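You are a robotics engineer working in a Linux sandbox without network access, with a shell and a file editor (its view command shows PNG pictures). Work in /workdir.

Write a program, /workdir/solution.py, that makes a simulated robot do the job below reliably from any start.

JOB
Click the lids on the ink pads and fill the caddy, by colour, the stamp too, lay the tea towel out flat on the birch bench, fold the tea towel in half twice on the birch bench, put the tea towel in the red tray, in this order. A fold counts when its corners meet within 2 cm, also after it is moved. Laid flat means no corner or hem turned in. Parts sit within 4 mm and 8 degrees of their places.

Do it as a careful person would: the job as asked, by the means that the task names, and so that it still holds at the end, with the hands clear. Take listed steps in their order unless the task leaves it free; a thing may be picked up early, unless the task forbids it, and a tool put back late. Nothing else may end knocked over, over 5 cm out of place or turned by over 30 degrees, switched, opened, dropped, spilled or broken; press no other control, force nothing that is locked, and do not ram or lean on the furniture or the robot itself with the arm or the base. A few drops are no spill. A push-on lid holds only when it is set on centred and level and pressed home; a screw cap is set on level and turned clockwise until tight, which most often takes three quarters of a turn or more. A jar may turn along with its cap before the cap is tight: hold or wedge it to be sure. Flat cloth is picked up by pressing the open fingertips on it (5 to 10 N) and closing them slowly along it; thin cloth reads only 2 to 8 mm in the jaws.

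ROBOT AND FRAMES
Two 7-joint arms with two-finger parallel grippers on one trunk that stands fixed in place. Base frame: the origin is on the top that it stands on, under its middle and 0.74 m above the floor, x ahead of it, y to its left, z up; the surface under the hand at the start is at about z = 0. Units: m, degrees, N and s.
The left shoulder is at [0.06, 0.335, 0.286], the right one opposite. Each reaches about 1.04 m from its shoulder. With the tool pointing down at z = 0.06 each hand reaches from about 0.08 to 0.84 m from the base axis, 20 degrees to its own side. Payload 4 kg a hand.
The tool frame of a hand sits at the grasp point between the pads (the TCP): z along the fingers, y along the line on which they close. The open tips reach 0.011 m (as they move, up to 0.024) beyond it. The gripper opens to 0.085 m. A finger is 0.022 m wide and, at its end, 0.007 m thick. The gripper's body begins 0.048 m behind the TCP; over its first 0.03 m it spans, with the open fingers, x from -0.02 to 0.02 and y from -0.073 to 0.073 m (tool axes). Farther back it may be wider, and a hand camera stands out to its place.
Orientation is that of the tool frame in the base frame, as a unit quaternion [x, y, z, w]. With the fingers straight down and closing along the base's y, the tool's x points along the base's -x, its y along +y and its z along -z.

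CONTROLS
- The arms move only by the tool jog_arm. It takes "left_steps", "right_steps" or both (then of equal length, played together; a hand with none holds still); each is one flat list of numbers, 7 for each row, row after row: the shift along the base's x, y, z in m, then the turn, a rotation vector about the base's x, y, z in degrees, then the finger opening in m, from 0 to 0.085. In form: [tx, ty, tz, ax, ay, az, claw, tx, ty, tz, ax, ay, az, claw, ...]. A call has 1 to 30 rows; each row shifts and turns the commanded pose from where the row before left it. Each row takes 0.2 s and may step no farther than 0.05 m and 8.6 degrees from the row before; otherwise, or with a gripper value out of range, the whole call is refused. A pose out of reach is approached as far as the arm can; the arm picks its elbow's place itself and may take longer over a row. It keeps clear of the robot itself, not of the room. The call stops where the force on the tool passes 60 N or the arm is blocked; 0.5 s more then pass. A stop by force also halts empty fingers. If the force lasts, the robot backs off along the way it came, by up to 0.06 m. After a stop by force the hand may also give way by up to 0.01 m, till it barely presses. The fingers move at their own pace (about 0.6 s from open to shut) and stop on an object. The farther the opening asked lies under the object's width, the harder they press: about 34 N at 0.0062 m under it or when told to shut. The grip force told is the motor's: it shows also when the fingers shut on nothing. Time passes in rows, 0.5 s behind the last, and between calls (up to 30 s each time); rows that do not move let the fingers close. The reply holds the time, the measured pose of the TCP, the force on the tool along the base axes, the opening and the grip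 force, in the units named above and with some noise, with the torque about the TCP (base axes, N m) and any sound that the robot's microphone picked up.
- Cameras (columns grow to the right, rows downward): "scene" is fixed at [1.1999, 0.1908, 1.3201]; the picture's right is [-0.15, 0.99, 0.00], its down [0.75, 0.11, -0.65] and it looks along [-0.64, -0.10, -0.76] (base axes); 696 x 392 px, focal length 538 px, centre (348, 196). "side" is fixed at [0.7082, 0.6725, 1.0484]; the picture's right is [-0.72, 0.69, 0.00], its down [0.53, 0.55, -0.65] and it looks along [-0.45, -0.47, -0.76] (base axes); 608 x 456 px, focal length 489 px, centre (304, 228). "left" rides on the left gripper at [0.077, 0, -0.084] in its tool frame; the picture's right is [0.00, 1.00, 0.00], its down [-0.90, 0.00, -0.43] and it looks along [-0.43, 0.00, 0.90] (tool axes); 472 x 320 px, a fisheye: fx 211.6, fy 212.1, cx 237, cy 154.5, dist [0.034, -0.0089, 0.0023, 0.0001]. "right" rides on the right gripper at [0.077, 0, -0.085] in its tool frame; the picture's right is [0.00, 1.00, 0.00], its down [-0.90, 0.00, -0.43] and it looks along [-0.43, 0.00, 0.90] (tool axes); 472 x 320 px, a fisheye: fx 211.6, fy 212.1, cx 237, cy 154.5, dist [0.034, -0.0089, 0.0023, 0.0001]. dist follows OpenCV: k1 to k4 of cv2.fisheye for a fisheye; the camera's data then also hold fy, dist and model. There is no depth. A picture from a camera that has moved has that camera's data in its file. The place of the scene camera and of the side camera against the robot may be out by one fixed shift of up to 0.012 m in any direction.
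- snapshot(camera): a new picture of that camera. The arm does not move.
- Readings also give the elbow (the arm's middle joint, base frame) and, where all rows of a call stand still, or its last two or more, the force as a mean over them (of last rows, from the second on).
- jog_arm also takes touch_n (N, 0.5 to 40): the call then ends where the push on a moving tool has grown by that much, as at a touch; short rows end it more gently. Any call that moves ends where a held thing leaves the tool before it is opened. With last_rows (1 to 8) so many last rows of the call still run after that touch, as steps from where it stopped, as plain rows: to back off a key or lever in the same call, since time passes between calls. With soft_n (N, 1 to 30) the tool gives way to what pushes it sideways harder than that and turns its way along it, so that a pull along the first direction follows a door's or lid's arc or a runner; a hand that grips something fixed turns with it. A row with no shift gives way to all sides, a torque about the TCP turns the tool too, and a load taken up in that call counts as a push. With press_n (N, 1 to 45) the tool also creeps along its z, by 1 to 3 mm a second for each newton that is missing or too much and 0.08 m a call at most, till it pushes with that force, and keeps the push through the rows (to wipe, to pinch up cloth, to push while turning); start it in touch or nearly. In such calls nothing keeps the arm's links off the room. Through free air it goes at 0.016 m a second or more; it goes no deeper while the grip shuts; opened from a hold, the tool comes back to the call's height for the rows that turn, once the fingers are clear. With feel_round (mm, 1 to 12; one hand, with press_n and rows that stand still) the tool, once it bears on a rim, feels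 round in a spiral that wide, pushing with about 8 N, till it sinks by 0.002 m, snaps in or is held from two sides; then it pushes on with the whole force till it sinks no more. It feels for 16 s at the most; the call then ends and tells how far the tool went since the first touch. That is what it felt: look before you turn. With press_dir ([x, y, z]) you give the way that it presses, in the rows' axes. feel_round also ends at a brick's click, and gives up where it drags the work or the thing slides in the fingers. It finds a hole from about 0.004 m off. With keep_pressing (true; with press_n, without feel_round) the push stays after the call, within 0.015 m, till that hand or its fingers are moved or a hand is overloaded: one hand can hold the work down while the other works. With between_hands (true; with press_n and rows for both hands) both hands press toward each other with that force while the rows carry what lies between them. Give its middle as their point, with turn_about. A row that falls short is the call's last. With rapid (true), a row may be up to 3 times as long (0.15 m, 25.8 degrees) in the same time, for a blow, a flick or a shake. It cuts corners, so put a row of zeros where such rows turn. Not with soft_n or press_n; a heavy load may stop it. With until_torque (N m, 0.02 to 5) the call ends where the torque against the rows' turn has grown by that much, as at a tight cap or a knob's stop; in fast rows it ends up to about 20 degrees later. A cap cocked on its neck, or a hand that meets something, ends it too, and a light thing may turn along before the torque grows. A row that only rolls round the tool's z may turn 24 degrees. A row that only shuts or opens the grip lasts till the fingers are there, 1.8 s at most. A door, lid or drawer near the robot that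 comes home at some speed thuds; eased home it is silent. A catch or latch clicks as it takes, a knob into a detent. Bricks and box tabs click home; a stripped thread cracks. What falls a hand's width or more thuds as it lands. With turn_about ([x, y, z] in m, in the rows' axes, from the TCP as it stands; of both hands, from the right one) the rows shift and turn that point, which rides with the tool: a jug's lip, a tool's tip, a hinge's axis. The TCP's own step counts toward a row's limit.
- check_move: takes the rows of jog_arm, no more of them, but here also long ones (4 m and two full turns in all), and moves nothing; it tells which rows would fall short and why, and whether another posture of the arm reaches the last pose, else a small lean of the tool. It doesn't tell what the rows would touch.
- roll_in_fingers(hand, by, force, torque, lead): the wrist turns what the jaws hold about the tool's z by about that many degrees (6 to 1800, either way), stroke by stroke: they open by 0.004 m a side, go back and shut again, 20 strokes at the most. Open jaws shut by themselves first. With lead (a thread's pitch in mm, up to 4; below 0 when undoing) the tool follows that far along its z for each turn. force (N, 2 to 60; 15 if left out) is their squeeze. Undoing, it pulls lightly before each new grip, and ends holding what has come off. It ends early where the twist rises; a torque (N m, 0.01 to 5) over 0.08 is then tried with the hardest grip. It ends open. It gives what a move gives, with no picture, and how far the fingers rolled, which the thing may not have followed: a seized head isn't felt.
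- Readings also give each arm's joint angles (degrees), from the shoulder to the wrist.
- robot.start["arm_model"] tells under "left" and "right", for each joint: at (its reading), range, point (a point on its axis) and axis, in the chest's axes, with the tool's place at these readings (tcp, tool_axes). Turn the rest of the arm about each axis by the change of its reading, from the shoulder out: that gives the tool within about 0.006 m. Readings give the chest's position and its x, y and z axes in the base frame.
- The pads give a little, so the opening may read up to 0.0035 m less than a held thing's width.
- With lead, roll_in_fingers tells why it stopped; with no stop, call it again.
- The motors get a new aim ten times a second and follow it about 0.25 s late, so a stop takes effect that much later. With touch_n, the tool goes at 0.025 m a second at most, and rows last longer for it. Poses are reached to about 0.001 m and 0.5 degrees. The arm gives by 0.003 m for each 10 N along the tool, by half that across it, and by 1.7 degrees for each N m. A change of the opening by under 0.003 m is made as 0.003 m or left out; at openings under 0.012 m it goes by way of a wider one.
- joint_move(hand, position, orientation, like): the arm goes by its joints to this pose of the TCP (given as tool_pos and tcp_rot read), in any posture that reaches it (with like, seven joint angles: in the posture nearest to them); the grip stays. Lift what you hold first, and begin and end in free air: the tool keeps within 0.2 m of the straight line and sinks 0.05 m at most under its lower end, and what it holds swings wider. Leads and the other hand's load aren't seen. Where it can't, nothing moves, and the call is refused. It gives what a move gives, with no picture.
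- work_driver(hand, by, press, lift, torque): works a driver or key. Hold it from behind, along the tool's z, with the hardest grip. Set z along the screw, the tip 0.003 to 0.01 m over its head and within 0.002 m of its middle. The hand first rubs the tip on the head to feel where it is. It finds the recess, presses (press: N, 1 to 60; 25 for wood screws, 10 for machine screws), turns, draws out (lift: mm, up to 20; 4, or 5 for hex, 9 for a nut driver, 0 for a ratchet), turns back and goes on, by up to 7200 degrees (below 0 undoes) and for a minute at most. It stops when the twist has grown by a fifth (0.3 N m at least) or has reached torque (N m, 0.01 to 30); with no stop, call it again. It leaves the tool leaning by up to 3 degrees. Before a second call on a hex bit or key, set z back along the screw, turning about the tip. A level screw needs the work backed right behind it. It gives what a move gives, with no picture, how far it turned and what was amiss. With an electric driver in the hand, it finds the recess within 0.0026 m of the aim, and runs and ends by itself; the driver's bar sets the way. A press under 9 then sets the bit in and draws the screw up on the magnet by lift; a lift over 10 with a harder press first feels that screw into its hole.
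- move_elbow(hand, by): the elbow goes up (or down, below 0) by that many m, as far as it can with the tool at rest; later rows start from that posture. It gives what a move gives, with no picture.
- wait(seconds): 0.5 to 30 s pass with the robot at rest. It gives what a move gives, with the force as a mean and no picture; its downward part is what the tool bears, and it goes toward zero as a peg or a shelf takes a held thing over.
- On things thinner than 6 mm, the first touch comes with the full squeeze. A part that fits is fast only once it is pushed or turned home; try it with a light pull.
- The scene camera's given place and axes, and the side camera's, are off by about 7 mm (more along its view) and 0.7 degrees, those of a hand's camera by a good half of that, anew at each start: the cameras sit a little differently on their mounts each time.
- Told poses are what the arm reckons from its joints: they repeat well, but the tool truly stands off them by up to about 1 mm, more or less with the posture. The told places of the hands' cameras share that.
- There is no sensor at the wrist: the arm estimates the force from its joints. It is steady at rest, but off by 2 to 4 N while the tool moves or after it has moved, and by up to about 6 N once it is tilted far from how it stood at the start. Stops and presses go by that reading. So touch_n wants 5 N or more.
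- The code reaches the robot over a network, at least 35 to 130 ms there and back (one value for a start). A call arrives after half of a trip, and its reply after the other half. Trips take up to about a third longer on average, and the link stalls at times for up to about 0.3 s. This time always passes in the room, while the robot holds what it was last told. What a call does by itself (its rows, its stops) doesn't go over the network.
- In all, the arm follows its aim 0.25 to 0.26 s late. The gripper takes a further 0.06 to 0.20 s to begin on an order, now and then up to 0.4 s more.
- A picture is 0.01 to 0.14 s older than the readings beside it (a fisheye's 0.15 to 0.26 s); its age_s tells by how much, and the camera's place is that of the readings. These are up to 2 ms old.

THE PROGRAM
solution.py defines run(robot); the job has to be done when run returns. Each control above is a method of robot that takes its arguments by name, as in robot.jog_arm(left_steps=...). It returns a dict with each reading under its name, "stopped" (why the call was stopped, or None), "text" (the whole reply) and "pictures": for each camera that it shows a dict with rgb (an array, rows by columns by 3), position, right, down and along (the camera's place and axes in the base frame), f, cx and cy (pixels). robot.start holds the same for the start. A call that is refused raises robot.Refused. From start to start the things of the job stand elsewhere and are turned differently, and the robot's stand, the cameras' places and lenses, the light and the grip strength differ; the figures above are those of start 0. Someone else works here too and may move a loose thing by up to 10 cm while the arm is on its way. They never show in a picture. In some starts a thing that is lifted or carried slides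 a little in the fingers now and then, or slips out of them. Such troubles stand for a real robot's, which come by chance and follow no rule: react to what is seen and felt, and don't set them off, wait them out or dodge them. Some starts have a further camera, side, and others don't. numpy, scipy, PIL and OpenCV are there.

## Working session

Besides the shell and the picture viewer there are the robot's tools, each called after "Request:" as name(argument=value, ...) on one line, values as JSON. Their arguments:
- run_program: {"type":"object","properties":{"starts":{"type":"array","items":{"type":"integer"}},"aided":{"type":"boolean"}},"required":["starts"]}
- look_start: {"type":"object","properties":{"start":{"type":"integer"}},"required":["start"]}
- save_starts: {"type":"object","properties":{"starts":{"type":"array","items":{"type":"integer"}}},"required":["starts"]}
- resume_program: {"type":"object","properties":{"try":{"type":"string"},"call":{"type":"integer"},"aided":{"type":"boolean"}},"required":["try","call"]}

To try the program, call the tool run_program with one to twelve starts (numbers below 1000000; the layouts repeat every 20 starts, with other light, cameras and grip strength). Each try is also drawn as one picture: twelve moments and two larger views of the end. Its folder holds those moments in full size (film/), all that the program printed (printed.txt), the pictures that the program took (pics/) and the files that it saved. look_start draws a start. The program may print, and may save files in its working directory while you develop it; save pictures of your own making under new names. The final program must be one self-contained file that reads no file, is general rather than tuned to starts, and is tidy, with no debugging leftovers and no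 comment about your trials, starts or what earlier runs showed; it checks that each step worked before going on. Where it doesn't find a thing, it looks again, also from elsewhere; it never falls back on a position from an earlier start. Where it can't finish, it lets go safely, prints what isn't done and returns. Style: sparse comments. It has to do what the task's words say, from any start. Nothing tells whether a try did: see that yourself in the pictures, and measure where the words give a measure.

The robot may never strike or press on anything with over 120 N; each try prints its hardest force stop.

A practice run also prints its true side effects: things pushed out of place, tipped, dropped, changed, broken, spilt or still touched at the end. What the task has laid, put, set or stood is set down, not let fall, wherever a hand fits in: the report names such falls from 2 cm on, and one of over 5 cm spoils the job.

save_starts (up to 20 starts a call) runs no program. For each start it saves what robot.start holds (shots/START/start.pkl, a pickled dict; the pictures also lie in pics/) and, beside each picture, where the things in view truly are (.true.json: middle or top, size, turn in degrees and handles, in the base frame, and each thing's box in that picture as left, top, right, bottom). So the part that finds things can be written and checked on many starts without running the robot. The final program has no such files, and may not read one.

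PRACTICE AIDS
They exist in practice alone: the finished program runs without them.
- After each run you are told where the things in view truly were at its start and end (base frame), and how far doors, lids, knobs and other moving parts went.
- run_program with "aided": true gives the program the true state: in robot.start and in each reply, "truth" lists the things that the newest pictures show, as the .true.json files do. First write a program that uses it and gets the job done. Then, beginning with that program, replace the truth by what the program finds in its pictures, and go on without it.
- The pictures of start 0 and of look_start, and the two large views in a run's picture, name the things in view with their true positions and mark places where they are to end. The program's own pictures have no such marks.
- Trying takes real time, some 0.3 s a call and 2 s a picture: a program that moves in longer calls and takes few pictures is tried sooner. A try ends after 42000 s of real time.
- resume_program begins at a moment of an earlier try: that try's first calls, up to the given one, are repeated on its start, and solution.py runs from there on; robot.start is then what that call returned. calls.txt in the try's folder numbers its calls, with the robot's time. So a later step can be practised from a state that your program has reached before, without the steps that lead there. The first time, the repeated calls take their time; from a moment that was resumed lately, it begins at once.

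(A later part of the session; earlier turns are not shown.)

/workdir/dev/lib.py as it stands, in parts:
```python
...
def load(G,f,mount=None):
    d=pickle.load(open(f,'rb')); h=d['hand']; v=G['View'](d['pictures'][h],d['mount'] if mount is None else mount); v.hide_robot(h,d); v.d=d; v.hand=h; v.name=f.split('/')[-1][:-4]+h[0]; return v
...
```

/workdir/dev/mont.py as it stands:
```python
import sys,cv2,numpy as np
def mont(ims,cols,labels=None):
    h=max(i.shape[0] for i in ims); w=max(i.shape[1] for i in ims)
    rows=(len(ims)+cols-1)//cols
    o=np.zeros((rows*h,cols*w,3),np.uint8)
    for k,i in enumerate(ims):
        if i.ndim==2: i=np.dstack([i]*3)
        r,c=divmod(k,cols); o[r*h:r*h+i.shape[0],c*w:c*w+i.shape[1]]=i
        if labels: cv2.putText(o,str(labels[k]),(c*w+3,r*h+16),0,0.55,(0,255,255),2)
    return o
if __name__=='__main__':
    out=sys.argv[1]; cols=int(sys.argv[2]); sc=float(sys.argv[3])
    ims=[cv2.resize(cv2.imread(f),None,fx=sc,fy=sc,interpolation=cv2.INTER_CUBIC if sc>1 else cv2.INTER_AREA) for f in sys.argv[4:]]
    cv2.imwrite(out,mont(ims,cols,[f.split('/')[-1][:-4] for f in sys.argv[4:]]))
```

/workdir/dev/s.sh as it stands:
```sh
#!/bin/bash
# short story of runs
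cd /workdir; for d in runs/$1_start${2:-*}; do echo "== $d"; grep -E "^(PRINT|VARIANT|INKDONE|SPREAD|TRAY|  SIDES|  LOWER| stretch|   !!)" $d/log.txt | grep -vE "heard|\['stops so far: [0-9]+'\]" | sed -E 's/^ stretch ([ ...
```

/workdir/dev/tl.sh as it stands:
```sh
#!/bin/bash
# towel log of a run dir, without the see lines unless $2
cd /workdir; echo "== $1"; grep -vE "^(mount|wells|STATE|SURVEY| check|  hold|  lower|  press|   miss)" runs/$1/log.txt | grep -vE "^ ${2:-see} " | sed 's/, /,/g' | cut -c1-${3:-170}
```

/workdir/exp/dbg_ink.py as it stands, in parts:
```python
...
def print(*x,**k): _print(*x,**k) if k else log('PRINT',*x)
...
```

Request:
run_program(starts=[22,23,26,28,29,32,35], aided=true)

```text
start 22: the program ran to its end; ended at 814 s after 447 calls; force stops 1, the hardest at 65 N; side effects: towel is still touched; picture: runs/049_start22/film.png
truly, at the start (base frame, m): round ink pad middle [0.352, -0.387, 0.02], turned 90.0 degrees; round ink pad middle [0.399, -0.259, 0.02], turned 166.0 degrees; round ink pad middle [0.519, -0.329, 0.02], turned -109.0 degrees; round ink pad middle [0.352, -0.194, 0.018], turned -69.0 degrees; star stamp middle [0.418, -0.315, 0.031], turned 90.0 degrees; ink pad lid middle [0.484, -0.243, 0.014], turned -90.0 degrees; ink pad lid middle [0.418, -0.387, 0.014], turned -90.0 degrees; ink pad lid middle [0.352, -0.315, 0.014], turned -90.0 degrees; ink pad lid middle [0.501, -0.42, 0.014], turned -147.0 degrees; tea towel middle [0.257, -0.015, 0.017], its own corners [[0.37, 0.035, 0.001], [0.279, -0.015, 0.001], [0.189, 0.037, 0.001], [0.214, -0.103, 0.001]], 22% lying open; birch bench top [0.165, 0.03, 0.0], turned 90.0 degrees; towel tray top [0.37, 0.361, 0.004], turned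 100.0 degrees; ink board middle [0.36, -0.315, 0.003], turned 90.0 degrees; red tray middle [0.37, 0.361, 0.018], turned 100.0 degrees; ink caddy middle [0.258, -0.315, 0.013], turned 90.0 degrees
truly, at the end (base frame, m): round ink pad middle [0.286, -0.349, 0.026], turned 100.0 degrees; round ink pad middle [0.287, -0.282, 0.026], turned -164.0 degrees; round ink pad middle [0.232, -0.382, 0.026], turned -59.0 degrees; round ink pad middle [0.232, -0.249, 0.026], turned -20.0 degrees; star stamp middle [0.231, -0.316, 0.037], turned 90.0 degrees; ink pad lid middle [0.286, -0.349, 0.04], turned 66.0 degrees; ink pad lid middle [0.287, -0.282, 0.04], turned -60.0 degrees; ink pad lid middle [0.232, -0.382, 0.04], turned -35.0 degrees; ink pad lid middle [0.232, -0.249, 0.04], turned -88.0 degrees; tea towel middle [0.581, -0.233, -0.175], its own corners [[0.576, -0.284, -0.314], [0.623, -0.241, -0.429], [0.564, -0.16, -0.197], [0.55, -0.262, 0.096]], 11% lying open; birch bench top [0.165, 0.03, 0.0], turned 90.0 degrees; towel tray top [0.37, 0.361, 0.004], turned 100.0 degrees; ink board middle [0.36, -0.315, 0.003], turned 90.0 degrees; ink caddy middle [0.259, -0.315, 0.013], turned 90.0 degrees; red tray middle [0.37, 0.361, 0.018], turned 100.0 degrees

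start 23: the program ran to its end; ended at 909 s after 511 calls; force stops 3, the hardest at 87 N; side effects: towel is still touched; picture: runs/049_start23/film.png
truly, at the start (base frame, m): round ink pad middle [0.361, -0.41, 0.02], turned 54.0 degrees; round ink pad middle [0.418, -0.243, 0.02], turned 90.0 degrees; round ink pad middle [0.484, -0.315, 0.02], turned 90.0 degrees; round ink pad middle [0.352, -0.243, 0.02], turned 90.0 degrees; star stamp middle [0.418, -0.315, 0.031], turned 90.0 degrees; ink pad lid middle [0.484, -0.243, 0.014], turned -90.0 degrees; ink pad lid middle [0.43, -0.414, 0.014], turned -100.0 degrees; ink pad lid middle [0.352, -0.315, 0.014], turned -90.0 degrees; ink pad lid middle [0.535, -0.378, 0.012], turned 59.0 degrees; tea towel middle [0.304, 0.066, 0.019], its own corners [[0.422, 0.099, 0.001], [0.322, 0.076, 0.003], [0.207, 0.156, 0.001], [0.288, -0.022, 0.026]], 18% lying open; birch bench top [0.165, 0.03, 0.0], turned 90.0 degrees; towel tray top [0.341, 0.373, 0.004], turned 104.0 degrees; ink board middle [0.36, -0.315, 0.003], turned 90.0 degrees; ink caddy middle [0.258, -0.315, 0.013], turned 90.0 degrees; red tray middle [0.341, 0.373, 0.018], turned 104.0 degrees
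truly, at the end (base frame, m): round ink pad middle [0.287, -0.351, 0.026], turned 65.0 degrees; round ink pad middle [0.292, -0.285, 0.026], turned 115.0 degrees; round ink pad middle [0.229, -0.378, 0.026], turned 160.0 degrees; round ink pad middle [0.243, -0.247, 0.026], turned 110.0 degrees; star stamp middle [0.235, -0.312, 0.037], turned 80.0 degrees; ink pad lid middle [0.287, -0.351, 0.04], turned -80.0 degrees; ink pad lid middle [0.292, -0.285, 0.04], turned -77.0 degrees; ink pad lid middle [0.229, -0.378, 0.04], turned -30.0 degrees; ink pad lid middle [0.243, -0.247, 0.04], turned 77.0 degrees; tea towel middle [0.151, 0.085, 0.086], its own corners [[0.181, -0.014, 0.011], [0.19, 0.13, 0.085], [0.16, 0.137, 0.001], [0.13, 0.1, 0.001]], 12% lying open; birch bench top [0.165, 0.03, 0.0], turned 90.0 degrees; towel tray top [0.341, 0.373, 0.004], turned 104.0 degrees; ink caddy middle [0.262, -0.315, 0.013], turned 84.0 degrees; ink board middle [0.36, -0.315, 0.003], turned 90.0 degrees; red tray middle [0.341, 0.373, 0.018], turned 104.0 degrees

start 26: the program ran to its end; ended at 742 s after 394 calls; force stops 0; side effects: none; picture: runs/049_start26/film.png
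truly, at the start (base frame, m): round ink pad middle [0.355, -0.403, 0.02], turned 30.0 degrees; round ink pad middle [0.418, -0.243, 0.02], turned 90.0 degrees; round ink pad middle [0.484, -0.315, 0.02], turned 90.0 degrees; round ink pad middle [0.352, -0.243, 0.02], turned 90.0 degrees; star stamp middle [0.418, -0.315, 0.031], turned 90.0 degrees; ink pad lid middle [0.492, -0.217, 0.014], turned -25.0 degrees; ink pad lid middle [0.443, -0.365, 0.014], turned -2.0 degrees; ink pad lid middle [0.352, -0.315, 0.014], turned -90.0 degrees; ink pad lid middle [0.496, -0.39, 0.014], turned -11.0 degrees; tea towel middle [0.269, 0.031, 0.022], its own corners [[0.386, 0.082, 0.001], [0.308, 0.024, 0.001], [0.192, 0.101, 0.001], [0.295, -0.058, 0.001]], 21% lying open; birch bench top [0.165, 0.03, 0.0], turned 90.0 degrees; towel tray top [0.298, 0.336, 0.004], turned 108.0 degrees; red tray middle [0.298, 0.336, 0.018], turned 108.0 degrees; ink board middle [0.36, -0.315, 0.003], turned 90.0 degrees; ink caddy middle [0.258, -0.315, 0.013], turned 90.0 degrees
truly, at the end (base frame, m): round ink pad middle [0.305, -0.334, 0.026], turned 40.0 degrees; round ink pad middle [0.305, -0.268, 0.026], turned 120.0 degrees; round ink pad middle [0.251, -0.367, 0.026], turned 160.0 degrees; round ink pad middle [0.25, -0.235, 0.026], turned 70.0 degrees; star stamp middle [0.251, -0.302, 0.037], turned 141.0 degrees; ink pad lid middle [0.305, -0.334, 0.04], turned -15.0 degrees; ink pad lid middle [0.305, -0.268, 0.04], turned 38.0 degrees; ink pad lid middle [0.251, -0.367, 0.04], turned -41.0 degrees; ink pad lid middle [0.25, -0.235, 0.04], turned -21.0 degrees; tea towel middle [0.501, -0.005, 0.004], its own corners [[0.404, 0.161, 0.004], [0.429, -0.156, 0.022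], [0.534, -0.171, 0.019], [0.519, 0.138, 0.009]], 42% lying open; birch bench top [0.165, 0.03, 0.0], turned 90.0 degrees; towel tray top [0.298, 0.336, 0.004], turned 108.0 degrees; ink caddy middle [0.277, -0.301, 0.013], turned 90.0 degrees; ink board middle [0.409, -0.277, 0.003], turned 90.0 degrees; red tray middle [0.298, 0.336, 0.018], turned 108.0 degrees

start 28: the program ran to its end; ended at 816 s after 428 calls; force stops 0; side effects: towel is still touched; picture: runs/049_start28/film.png
truly, at the start (base frame, m): round ink pad middle [0.352, -0.387, 0.02], turned 90.0 degrees; round ink pad middle [0.418, -0.243, 0.02], turned 90.0 degrees; round ink pad middle [0.484, -0.315, 0.02], turned 90.0 degrees; round ink pad middle [0.352, -0.243, 0.02], turned 90.0 degrees; star stamp middle [0.418, -0.315, 0.031], turned 90.0 degrees; ink pad lid middle [0.521, -0.213, 0.012], turned -126.0 degrees; ink pad lid middle [0.418, -0.387, 0.014], turned -90.0 degrees; ink pad lid middle [0.352, -0.315, 0.014], turned -90.0 degrees; ink pad lid middle [0.484, -0.387, 0.014], turned -90.0 degrees; tea towel middle [0.256, 0.039, 0.021], its own corners [[0.373, 0.061, 0.001], [0.275, 0.025, 0.001], [0.2, 0.102, 0.001], [0.19, -0.017, 0.001]], 18% lying open; birch bench top [0.165, 0.03, 0.0], turned 90.0 degrees; towel tray top [0.378, 0.36, 0.004], turned 102.0 degrees; ink board middle [0.36, -0.315, 0.003], turned 90.0 degrees; red tray middle [0.378, 0.36, 0.018], turned 102.0 degrees; ink caddy middle [0.258, -0.315, 0.013], turned 90.0 degrees
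truly, at the end (base frame, m): round ink pad middle [0.304, -0.333, 0.026], turned 99.0 degrees; round ink pad middle [0.304, -0.267, 0.026], turned 120.0 degrees; round ink pad middle [0.25, -0.366, 0.026], turned 161.0 degrees; round ink pad middle [0.249, -0.234, 0.026], turned 80.0 degrees; star stamp middle [0.25, -0.3, 0.037], turned 91.0 degrees; ink pad lid middle [0.304, -0.333, 0.04], turned -150.0 degrees; ink pad lid middle [0.304, -0.267, 0.04], turned -60.0 degrees; ink pad lid middle [0.25, -0.366, 0.04], turned -31.0 degrees; ink pad lid middle [0.249, -0.234, 0.04], turned -90.0 degrees; tea towel middle [0.581, -0.246, -0.204], its own corners [[0.571, -0.186, -0.236], [0.551, -0.27, 0.068], [0.542, -0.224, -0.332], [0.627, -0.217, -0.45]], 12% lying open; birch bench top [0.165, 0.03, 0.0], turned 90.0 degrees; towel tray top [0.378, 0.36, 0.004], turned 102.0 degrees; ink board middle [0.381, -0.3, 0.003], turned 90.0 degrees; ink caddy middle [0.276, -0.3, 0.013], turned 90.0 degrees; yellow t-shirt middle [0.214, -0.573, 0.027], its own corners (two of the hem, then the upper outer ends) [[0.203, -0.49, 0.001], [0.213, -0.564, 0.001], [0.111, -0.62, 0.001], [0.286, -0.515, 0.001]], the middle of its top edge [0.182, -0.656, 0.005], 21% lying open

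start 29: the program ran to its end; ended at 812 s after 458 calls; force stops 1, the hardest at 62 N; side effects: towel is still touched; picture: runs/049_start29/film.png
truly, at the start (base frame, m): round ink pad middle [0.351, -0.434, 0.018], turned -99.0 degrees; round ink pad middle [0.409, -0.207, 0.02], turned 125.0 degrees; round ink pad middle [0.497, -0.33, 0.02], turned -44.0 degrees; round ink pad middle [0.352, -0.243, 0.02], turned 90.0 degrees; star stamp middle [0.437, -0.316, 0.031], turned 12.0 degrees; ink pad lid middle [0.484, -0.243, 0.014], turned -90.0 degrees; ink pad lid middle [0.418, -0.387, 0.014], turned -90.0 degrees; ink pad lid middle [0.352, -0.315, 0.014], turned -90.0 degrees; ink pad lid middle [0.514, -0.432, 0.012], turned 158.0 degrees; tea towel middle [0.293, 0.083, 0.021], its own corners [[0.392, 0.14, 0.001], [0.311, 0.081, 0.001], [0.208, 0.134, 0.001], [0.307, 0.036, 0.001]], 18% lying open; birch bench top [0.165, 0.03, 0.0], turned 90.0 degrees; towel tray top [0.378, 0.401, 0.004], turned 94.0 degrees; ink board middle [0.36, -0.315, 0.003], turned 90.0 degrees; red tray middle [0.378, 0.401, 0.018], turned 94.0 degrees; ink caddy middle [0.258, -0.315, 0.013], turned 90.0 degrees
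truly, at the end (base frame, m): round ink pad middle [0.286, -0.348, 0.026], turned -32.0 degrees; round ink pad middle [0.286, -0.283, 0.026], turned -146.0 degrees; round ink pad middle [0.231, -0.381, 0.026], turned 25.0 degrees; round ink pad middle [0.231, -0.248, 0.026], turned 80.0 degrees; star stamp middle [0.232, -0.315, 0.037], turned 12.0 degrees; ink pad lid middle [0.286, -0.348, 0.04], turned -81.0 degrees; ink pad lid middle [0.286, -0.283, 0.04], turned -62.0 degrees; ink pad lid middle [0.231, -0.381, 0.04], turned -31.0 degrees; ink pad lid middle [0.231, -0.248, 0.04], turned -144.0 degrees; tea towel middle [0.198, -0.081, 0.082], its own corners [[0.125, -0.07, 0.124], [0.184, -0.076, 0.038], [0.278, -0.082, 0.006], [0.187, -0.126, 0.004]], 10% lying open; birch bench top [0.165, 0.03, 0.0], turned 90.0 degrees; towel tray top [0.378, 0.401, 0.004], turned 94.0 degrees; ink caddy middle [0.258, -0.315, 0.013], turned 90.0 degrees; ink board middle [0.36, -0.315, 0.003], turned 90.0 degrees

start 32: the program ran to its end; ended at 913 s after 477 calls; force stops 0; side effects: none; picture: runs/049_start32/film.png
truly, at the start (base frame, m): round ink pad middle [0.352, -0.387, 0.02], turned 90.0 degrees; round ink pad middle [0.403, -0.241, 0.02], turned 96.0 degrees; round ink pad middle [0.521, -0.326, 0.02], turned -156.0 degrees; round ink pad middle [0.352, -0.243, 0.02], turned 90.0 degrees; star stamp middle [0.447, -0.333, 0.031], turned 91.0 degrees; ink pad lid middle [0.484, -0.243, 0.014], turned -90.0 degrees; ink pad lid middle [0.412, -0.417, 0.014], turned -79.0 degrees; ink pad lid middle [0.359, -0.328, 0.014], turned -46.0 degrees; ink pad lid middle [0.48, -0.4, 0.014], turned 13.0 degrees; tea towel middle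 [0.301, 0.02, 0.022], its own corners [[0.414, 0.067, 0.001], [0.311, 0.024, 0.001], [0.245, 0.073, 0.001], [0.33, -0.067, 0.001]], 21% lying open; birch bench top [0.165, 0.03, 0.0], turned 90.0 degrees; towel tray top [0.4, 0.393, 0.004], turned 93.0 degrees; ink board middle [0.36, -0.315, 0.003], turned 90.0 degrees; ink caddy middle [0.258, -0.315, 0.013], turned 90.0 degrees; red tray middle [0.4, 0.393, 0.018], turned 93.0 degrees
truly, at the end (base frame, m): round ink pad middle [0.286, -0.332, 0.026], turned 102.0 degrees; round ink pad middle [0.284, -0.266, 0.026], turned 129.0 degrees; round ink pad middle [0.233, -0.366, 0.026], turned 155.0 degrees; round ink pad middle [0.229, -0.235, 0.026], turned 71.0 degrees; star stamp middle [0.232, -0.301, 0.037], turned 94.0 degrees; ink pad lid middle [0.286, -0.332, 0.04], turned -98.0 degrees; ink pad lid middle [0.284, -0.266, 0.04], turned -16.0 degrees; ink pad lid middle [0.233, -0.366, 0.04], turned -56.0 degrees; ink pad lid middle [0.229, -0.235, 0.04], turned 3.0 degrees; tea towel middle [0.238, -0.035, 0.007], its own corners [[0.105, -0.156, 0.002], [0.107, 0.156, 0.003], [0.456, -0.05, 0.006], [0.176, -0.201, 0.001]], 57% lying open; birch bench top [0.165, 0.03, 0.0], turned 90.0 degrees; towel tray top [0.4, 0.393, 0.004], turned 93.0 degrees; ink caddy middle [0.258, -0.3, 0.013], turned 92.0 degrees; ink board middle [0.371, -0.288, 0.003], turned 92.0 degrees; red tray middle [0.4, 0.393, 0.018], turned 93.0 degrees

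start 35: the program ran to its end; ended at 922 s after 459 calls; force stops 0; side effects: none; picture: runs/049_start35/film.png
truly, at the start (base frame, m): round ink pad middle [0.353, -0.373, 0.02], turned 64.0 degrees; round ink pad middle [0.418, -0.243, 0.02], turned 90.0 degrees; round ink pad middle [0.495, -0.302, 0.02], turned -62.0 degrees; round ink pad middle [0.352, -0.213, 0.02], turned 147.0 degrees; star stamp middle [0.418, -0.315, 0.031], turned 90.0 degrees; ink pad lid middle [0.484, -0.243, 0.014], turned -90.0 degrees; ink pad lid middle [0.418, -0.387, 0.014], turned -90.0 degrees; ink pad lid middle [0.352, -0.315, 0.014], turned -90.0 degrees; ink pad lid middle [0.484, -0.387, 0.014], turned -90.0 degrees; tea towel middle [0.31, 0.11, 0.02], its own corners [[0.449, 0.163, 0.001], [0.331, 0.117, 0.001], [0.223, 0.192, 0.001], [0.212, 0.045, 0.016]], 18% lying open; birch bench top [0.165, 0.03, 0.0], turned 90.0 degrees; towel tray top [0.351, 0.345, 0.004], turned 118.0 degrees; red tray middle [0.351, 0.345, 0.018], turned 118.0 degrees; ink board middle [0.36, -0.315, 0.003], turned 90.0 degrees; ink caddy middle [0.258, -0.315, 0.013], turned 90.0 degrees
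truly, at the end (base frame, m): round ink pad middle [0.286, -0.348, 0.026], turned 74.0 degrees; round ink pad middle [0.286, -0.283, 0.026], turned 120.0 degrees; round ink pad middle [0.231, -0.381, 0.026], turned 7.0 degrees; round ink pad middle [0.232, -0.249, 0.026], turned -163.0 degrees; star stamp middle [0.231, -0.316, 0.037], turned 90.0 degrees; ink pad lid middle [0.286, -0.348, 0.04], turned -90.0 degrees; ink pad lid middle [0.286, -0.283, 0.04], turned -60.0 degrees; ink pad lid middle [0.231, -0.381, 0.04], turned 9.0 degrees; ink pad lid middle [0.232, -0.249, 0.04], turned -101.0 degrees; tea towel middle [0.257, -0.03, 0.006], its own corners [[0.114, 0.146, 0.004], [0.324, 0.152, 0.001], [0.44, -0.219, 0.013], [0.124, -0.199, 0.011]], 77% lying open; birch bench top [0.165, 0.03, 0.0], turned 90.0 degrees; towel tray top [0.351, 0.345, 0.004], turned 118.0 degrees; ink caddy middle [0.258, -0.315, 0.013], turned 90.0 degrees; ink board middle [0.36, -0.315, 0.003], turned 90.0 degrees; red tray middle [0.351, 0.345, 0.018], turned 118.0 degrees
```

```bash
cd /workdir; sed -i 's/(PRINT|/(PRINT|VARIANT|/' dev/s.sh; dev/s.sh 049
```

```text
== runs/049_start22
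: the red lid slipped out of the fingers.|!172['stopped in row 1 (right hand): the held thing left the tool|INKDONE 271 470.0 snaps 4 rt 556|!288['left OOR: row 1']|!289['left OOR: row 1 (row 1: the arm would meet the other arm; short by 0.011 m and 0.0 d|!290['left OOR: row 1']|!296['left OOR: row 1 (row 1: the arm would meet the other arm; short by 0.011 m and 0.0 d|: T's lowest tip does not show.|!303['left OOR: row 6 (row 6: the arm would meet the other arm; short by 0.008 m and 1.0 d|!305['left OOR: row 1 (row 1: the arm would meet the other arm; short by 0.01 m and 0.0 de|: T's lowest tip does not show.|st 0.5207|: T is not in sight.|!369['right OOR: row 2 (row 2: the arm would meet the other arm; short by 0.009 m and 0.0 |!373['right OOR: row 5 (row 5: the arm would meet the other arm; short by 0.009 m and 0.0 |!374["right OOR: row 1 (row 1: the arm would meet the robot's body; short by 0.0 m and 0.0|: T's lowest tip does not show.|!377['left OOR: row 1 (row 1: the arm would meet the other arm; short by 0.022 m and 0.0 d|: a hand did not get to its place.|!398['left OOR: row 6 (row 6: the arm would meet the other arm; short by 0.015 m and 2.0 d|!399['left OOR: row 1 (row 1: the arm would meet the other arm; short by 0.012 m and 1.0 d|!400['stops so far: 1,the hardest at 65 N','stopped in row 4 (left hand): the force on the|!402['left OOR: row 2 (row 2: the arm would meet the other arm; short by 0.017 m and 2.0 d|: T's lowest tip does not show.|!403['right OOR: row 1 (row 1: the arm would meet the other arm; short by 0.023 m and 0.0 |: a hand did not get to its place.|!405['stops so far: 1,the hardest at 65 N']|!406['stops so far: 1,the hardest at 65 N']|!407['stops so far: 1,the hardest at 65 N']|!408['stops so far: 1,the hardest at 65 N']|!409['stops so far: 1,the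 hardest at 65 N']|!410['stops so far: 1,the hardest at 65 N']|
== runs/049_start23
!149['the right tool went since the first touch: [0.0008,-0.0002,0.0]']|!179['the right tool went since the first touch: [0.0009,-0.0007,0.0]']|: the orange capped did not go into its well.|: the orange well is not where it was.|!272['the right tool went since the first touch: [0.0001,-0.0013,0.0]']|: the orange capped did not go into its well.|: the orange well is not where it was.|INKDONE 337 567.4 snaps 4 rt 873|!352['right OOR: row 6 (row 6: the arm would meet the other arm; short by 0.009 m and 1.0 |!353['right OOR: row 1 (row 1: the arm would meet the other arm; short by 0.012 m and 0.0 |!356['right OOR: row 3 (row 3: the arm would meet the other arm; short by 0.006 m and 1.0 |!357['right OOR: row 1 (row 1: the arm would meet the other arm; short by 0.01 m and 0.0 d|: T's lowest tip does not show.|!364['right OOR: row 6 (row 6: the arm would meet the other arm; short by 0.012 m and 2.0 |!365['right OOR: row 1 (row 1: the arm would meet the other arm; short by 0.012 m and 0.0 |!368['right OOR: row 3 (row 3: the arm would meet the other arm; short by 0.007 m and 2.0 |!369['right OOR: row 1 (row 1: the arm would meet the other arm; short by 0.012 m and 0.0 |: T's lowest tip does not show.|!392['left OOR: row 3 (row 3: the arm would meet the other arm; short by 0.016 m and 3.0 d|: T's lowest tip does not show.|!393['stops so far: 1,the hardest at 69 N']|!394['stops so far: 1,the hardest at 69 N']|!395['stops so far: 1,the hardest at 69 N']|!397['stops so far: 1,the hardest at 69 N']|!399['stops so far: 1,the hardest at 69 N']|!401['left OOR: row 6 (row 6: the arm would meet the other arm; short by 0.015 m and 4.0 d|: T's lowest tip does not show.|!403['stops so far: 2,the hardest at 69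 N']|!404['stops so far: 2,the hardest at 69 N']|!405['stops so far: 2,the hardest at 69 N']|!406['stops so far: 2,the hardest at 69 N']|!407['stops so far: 2,the hardest at 69 N']|
== runs/049_start26
: the plain stamp is not where it was.|INKDONE 192 282.4 snaps 4 rt 360|st 0.4511|st 0.4887|st 0.4628|st 0.4423|st 0.4851|st 0.481|st 0.483|st 0.4774|st 0.4799|st 0.2963|VARIANT first|st 0.3165|VARIANT flip|st 0.3132|: T does not lie flat.|PRINT Not done: T is not folded in the tray (debug time limit).|
== runs/049_start28
!124['stopped in row 1 (right hand): the held thing left the tool|!143['stopped in row 1 (right hand): the held thing left the tool|INKDONE 242 407.7 snaps 4 rt 575|st 0.2975|st 0.5158|st 0.3282|VARIANT first|: T does not lie flat.|st 0.5249|st 0.2985|VARIANT first|: T is not in the fingers.|st 0.4508|st 0.4133|st 0.5063|: T is not in sight.|PRINT Not done: T is not folded in the tray (debug time limit).|
== runs/049_start29
!150['stopped in row 1 (right hand): the held thing left the tool|INKDONE 249 400.5 snaps 4 rt 492|st 0.5103|: T is not in sight.|!306['right OOR: row 3 (row 3: the arm would meet the other arm; short by 0.01 m and 2.0 d|!307['right OOR: row 1 (row 1: the arm would meet the other arm; short by 0.011 m and 0.0 |: T's lowest tip does not show.|!308['left OOR: row 1 (row 1: the arm would meet the other arm; short by 0.021 m and 0.0 d|: a hand did not get to its place.|!310['stops so far: 1,the hardest at 62 N']|!311['stops so far: 1,the hardest at 62 N']|!312['stops so far: 1,the hardest at 62 N']|!313['stops so far: 1,the hardest at 62 N']|!314['stops so far: 1,the hardest at 62 N']|!315['stops so far: 1,the hardest at 62 N']|!318['stops so far: 1,the hardest at 62 N']|!319['stops so far: 1,the hardest at 62 N']|!320['stops so far: 1,the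 hardest at 62 N']|!321['stops so far: 1,the hardest at 62 N']|!322['stops so far: 1,the hardest at 62 N']|!323['stops so far: 1,the hardest at 62 N']|!324['stops so far: 1,the hardest at 62 N']|!325['stops so far: 1,the hardest at 62 N']|!327['stops so far: 1,the hardest at 62 N']|!329['stops so far: 1,the hardest at 62 N']|!331['left OOR: row 6 (row 6: the arm would meet the other arm; short by 0.006 m and 2.0 d|!332['left OOR: row 1 (row 1: the arm would meet the other arm; short by 0.011 m and 0.0 d|: T's lowest tip does not show.|!333['right OOR: row 1 (row 1: the arm would meet the other arm; short by 0.024 m and 0.0 |: a hand did not get to its place.|!335['stops so far: 1,the hardest at 62 N']|!336['stops so far: 1,the hardest at 62 N']|
== runs/049_start32
!108['stopped in row 1 (right hand): the held thing left the tool|: the plain stamp slid in the fingers.|INKDONE 271 459.1 snaps 4 rt 552|st 0.4247|st 0.459|st 0.5103|st 0.266|VARIANT first|: T does not lie flat.|st None|: T is not in the fingers.|st 0.4882|st 0.5233|!419['stopped in row 2 (right hand): the held thing left the tool|st 0.2569|VARIANT first|!437['stopped in row 6 (right hand): the held thing left the tool|st 0.2877|VARIANT flip|st 0.321|st 0.3063|VARIANT back|: not flat.|PRINT Not done: T is not folded in the tray (debug time limit).|
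== runs/049_start35
!72['stopped in row 1 (right hand): the held thing left the tool|INKDONE 200 315.2 snaps 4 rt 404|st 0.4085|st 0.4271|st 0.4686|st 0.4674|st 0.4738|st 0.4946|: T is not in sight.|: T's lowest tip does not show.|!344['right OOR: row 1']|!348['right OOR: row 1']|st 0.3166|st 0.4191|!373['right OOR: row 1']|!381['stopped in row 6 (right hand): the held thing left the tool|st 0.4396|!402['stopped in row 28 (left hand): the held thing left the tool|st None|: T is not in the fingers.|st 0.4569|st 0.5229|st 0.3191|VARIANT first|: T does not lie flat.|PRINT Not done: T is not folded in the tray (debug time limit).|
```

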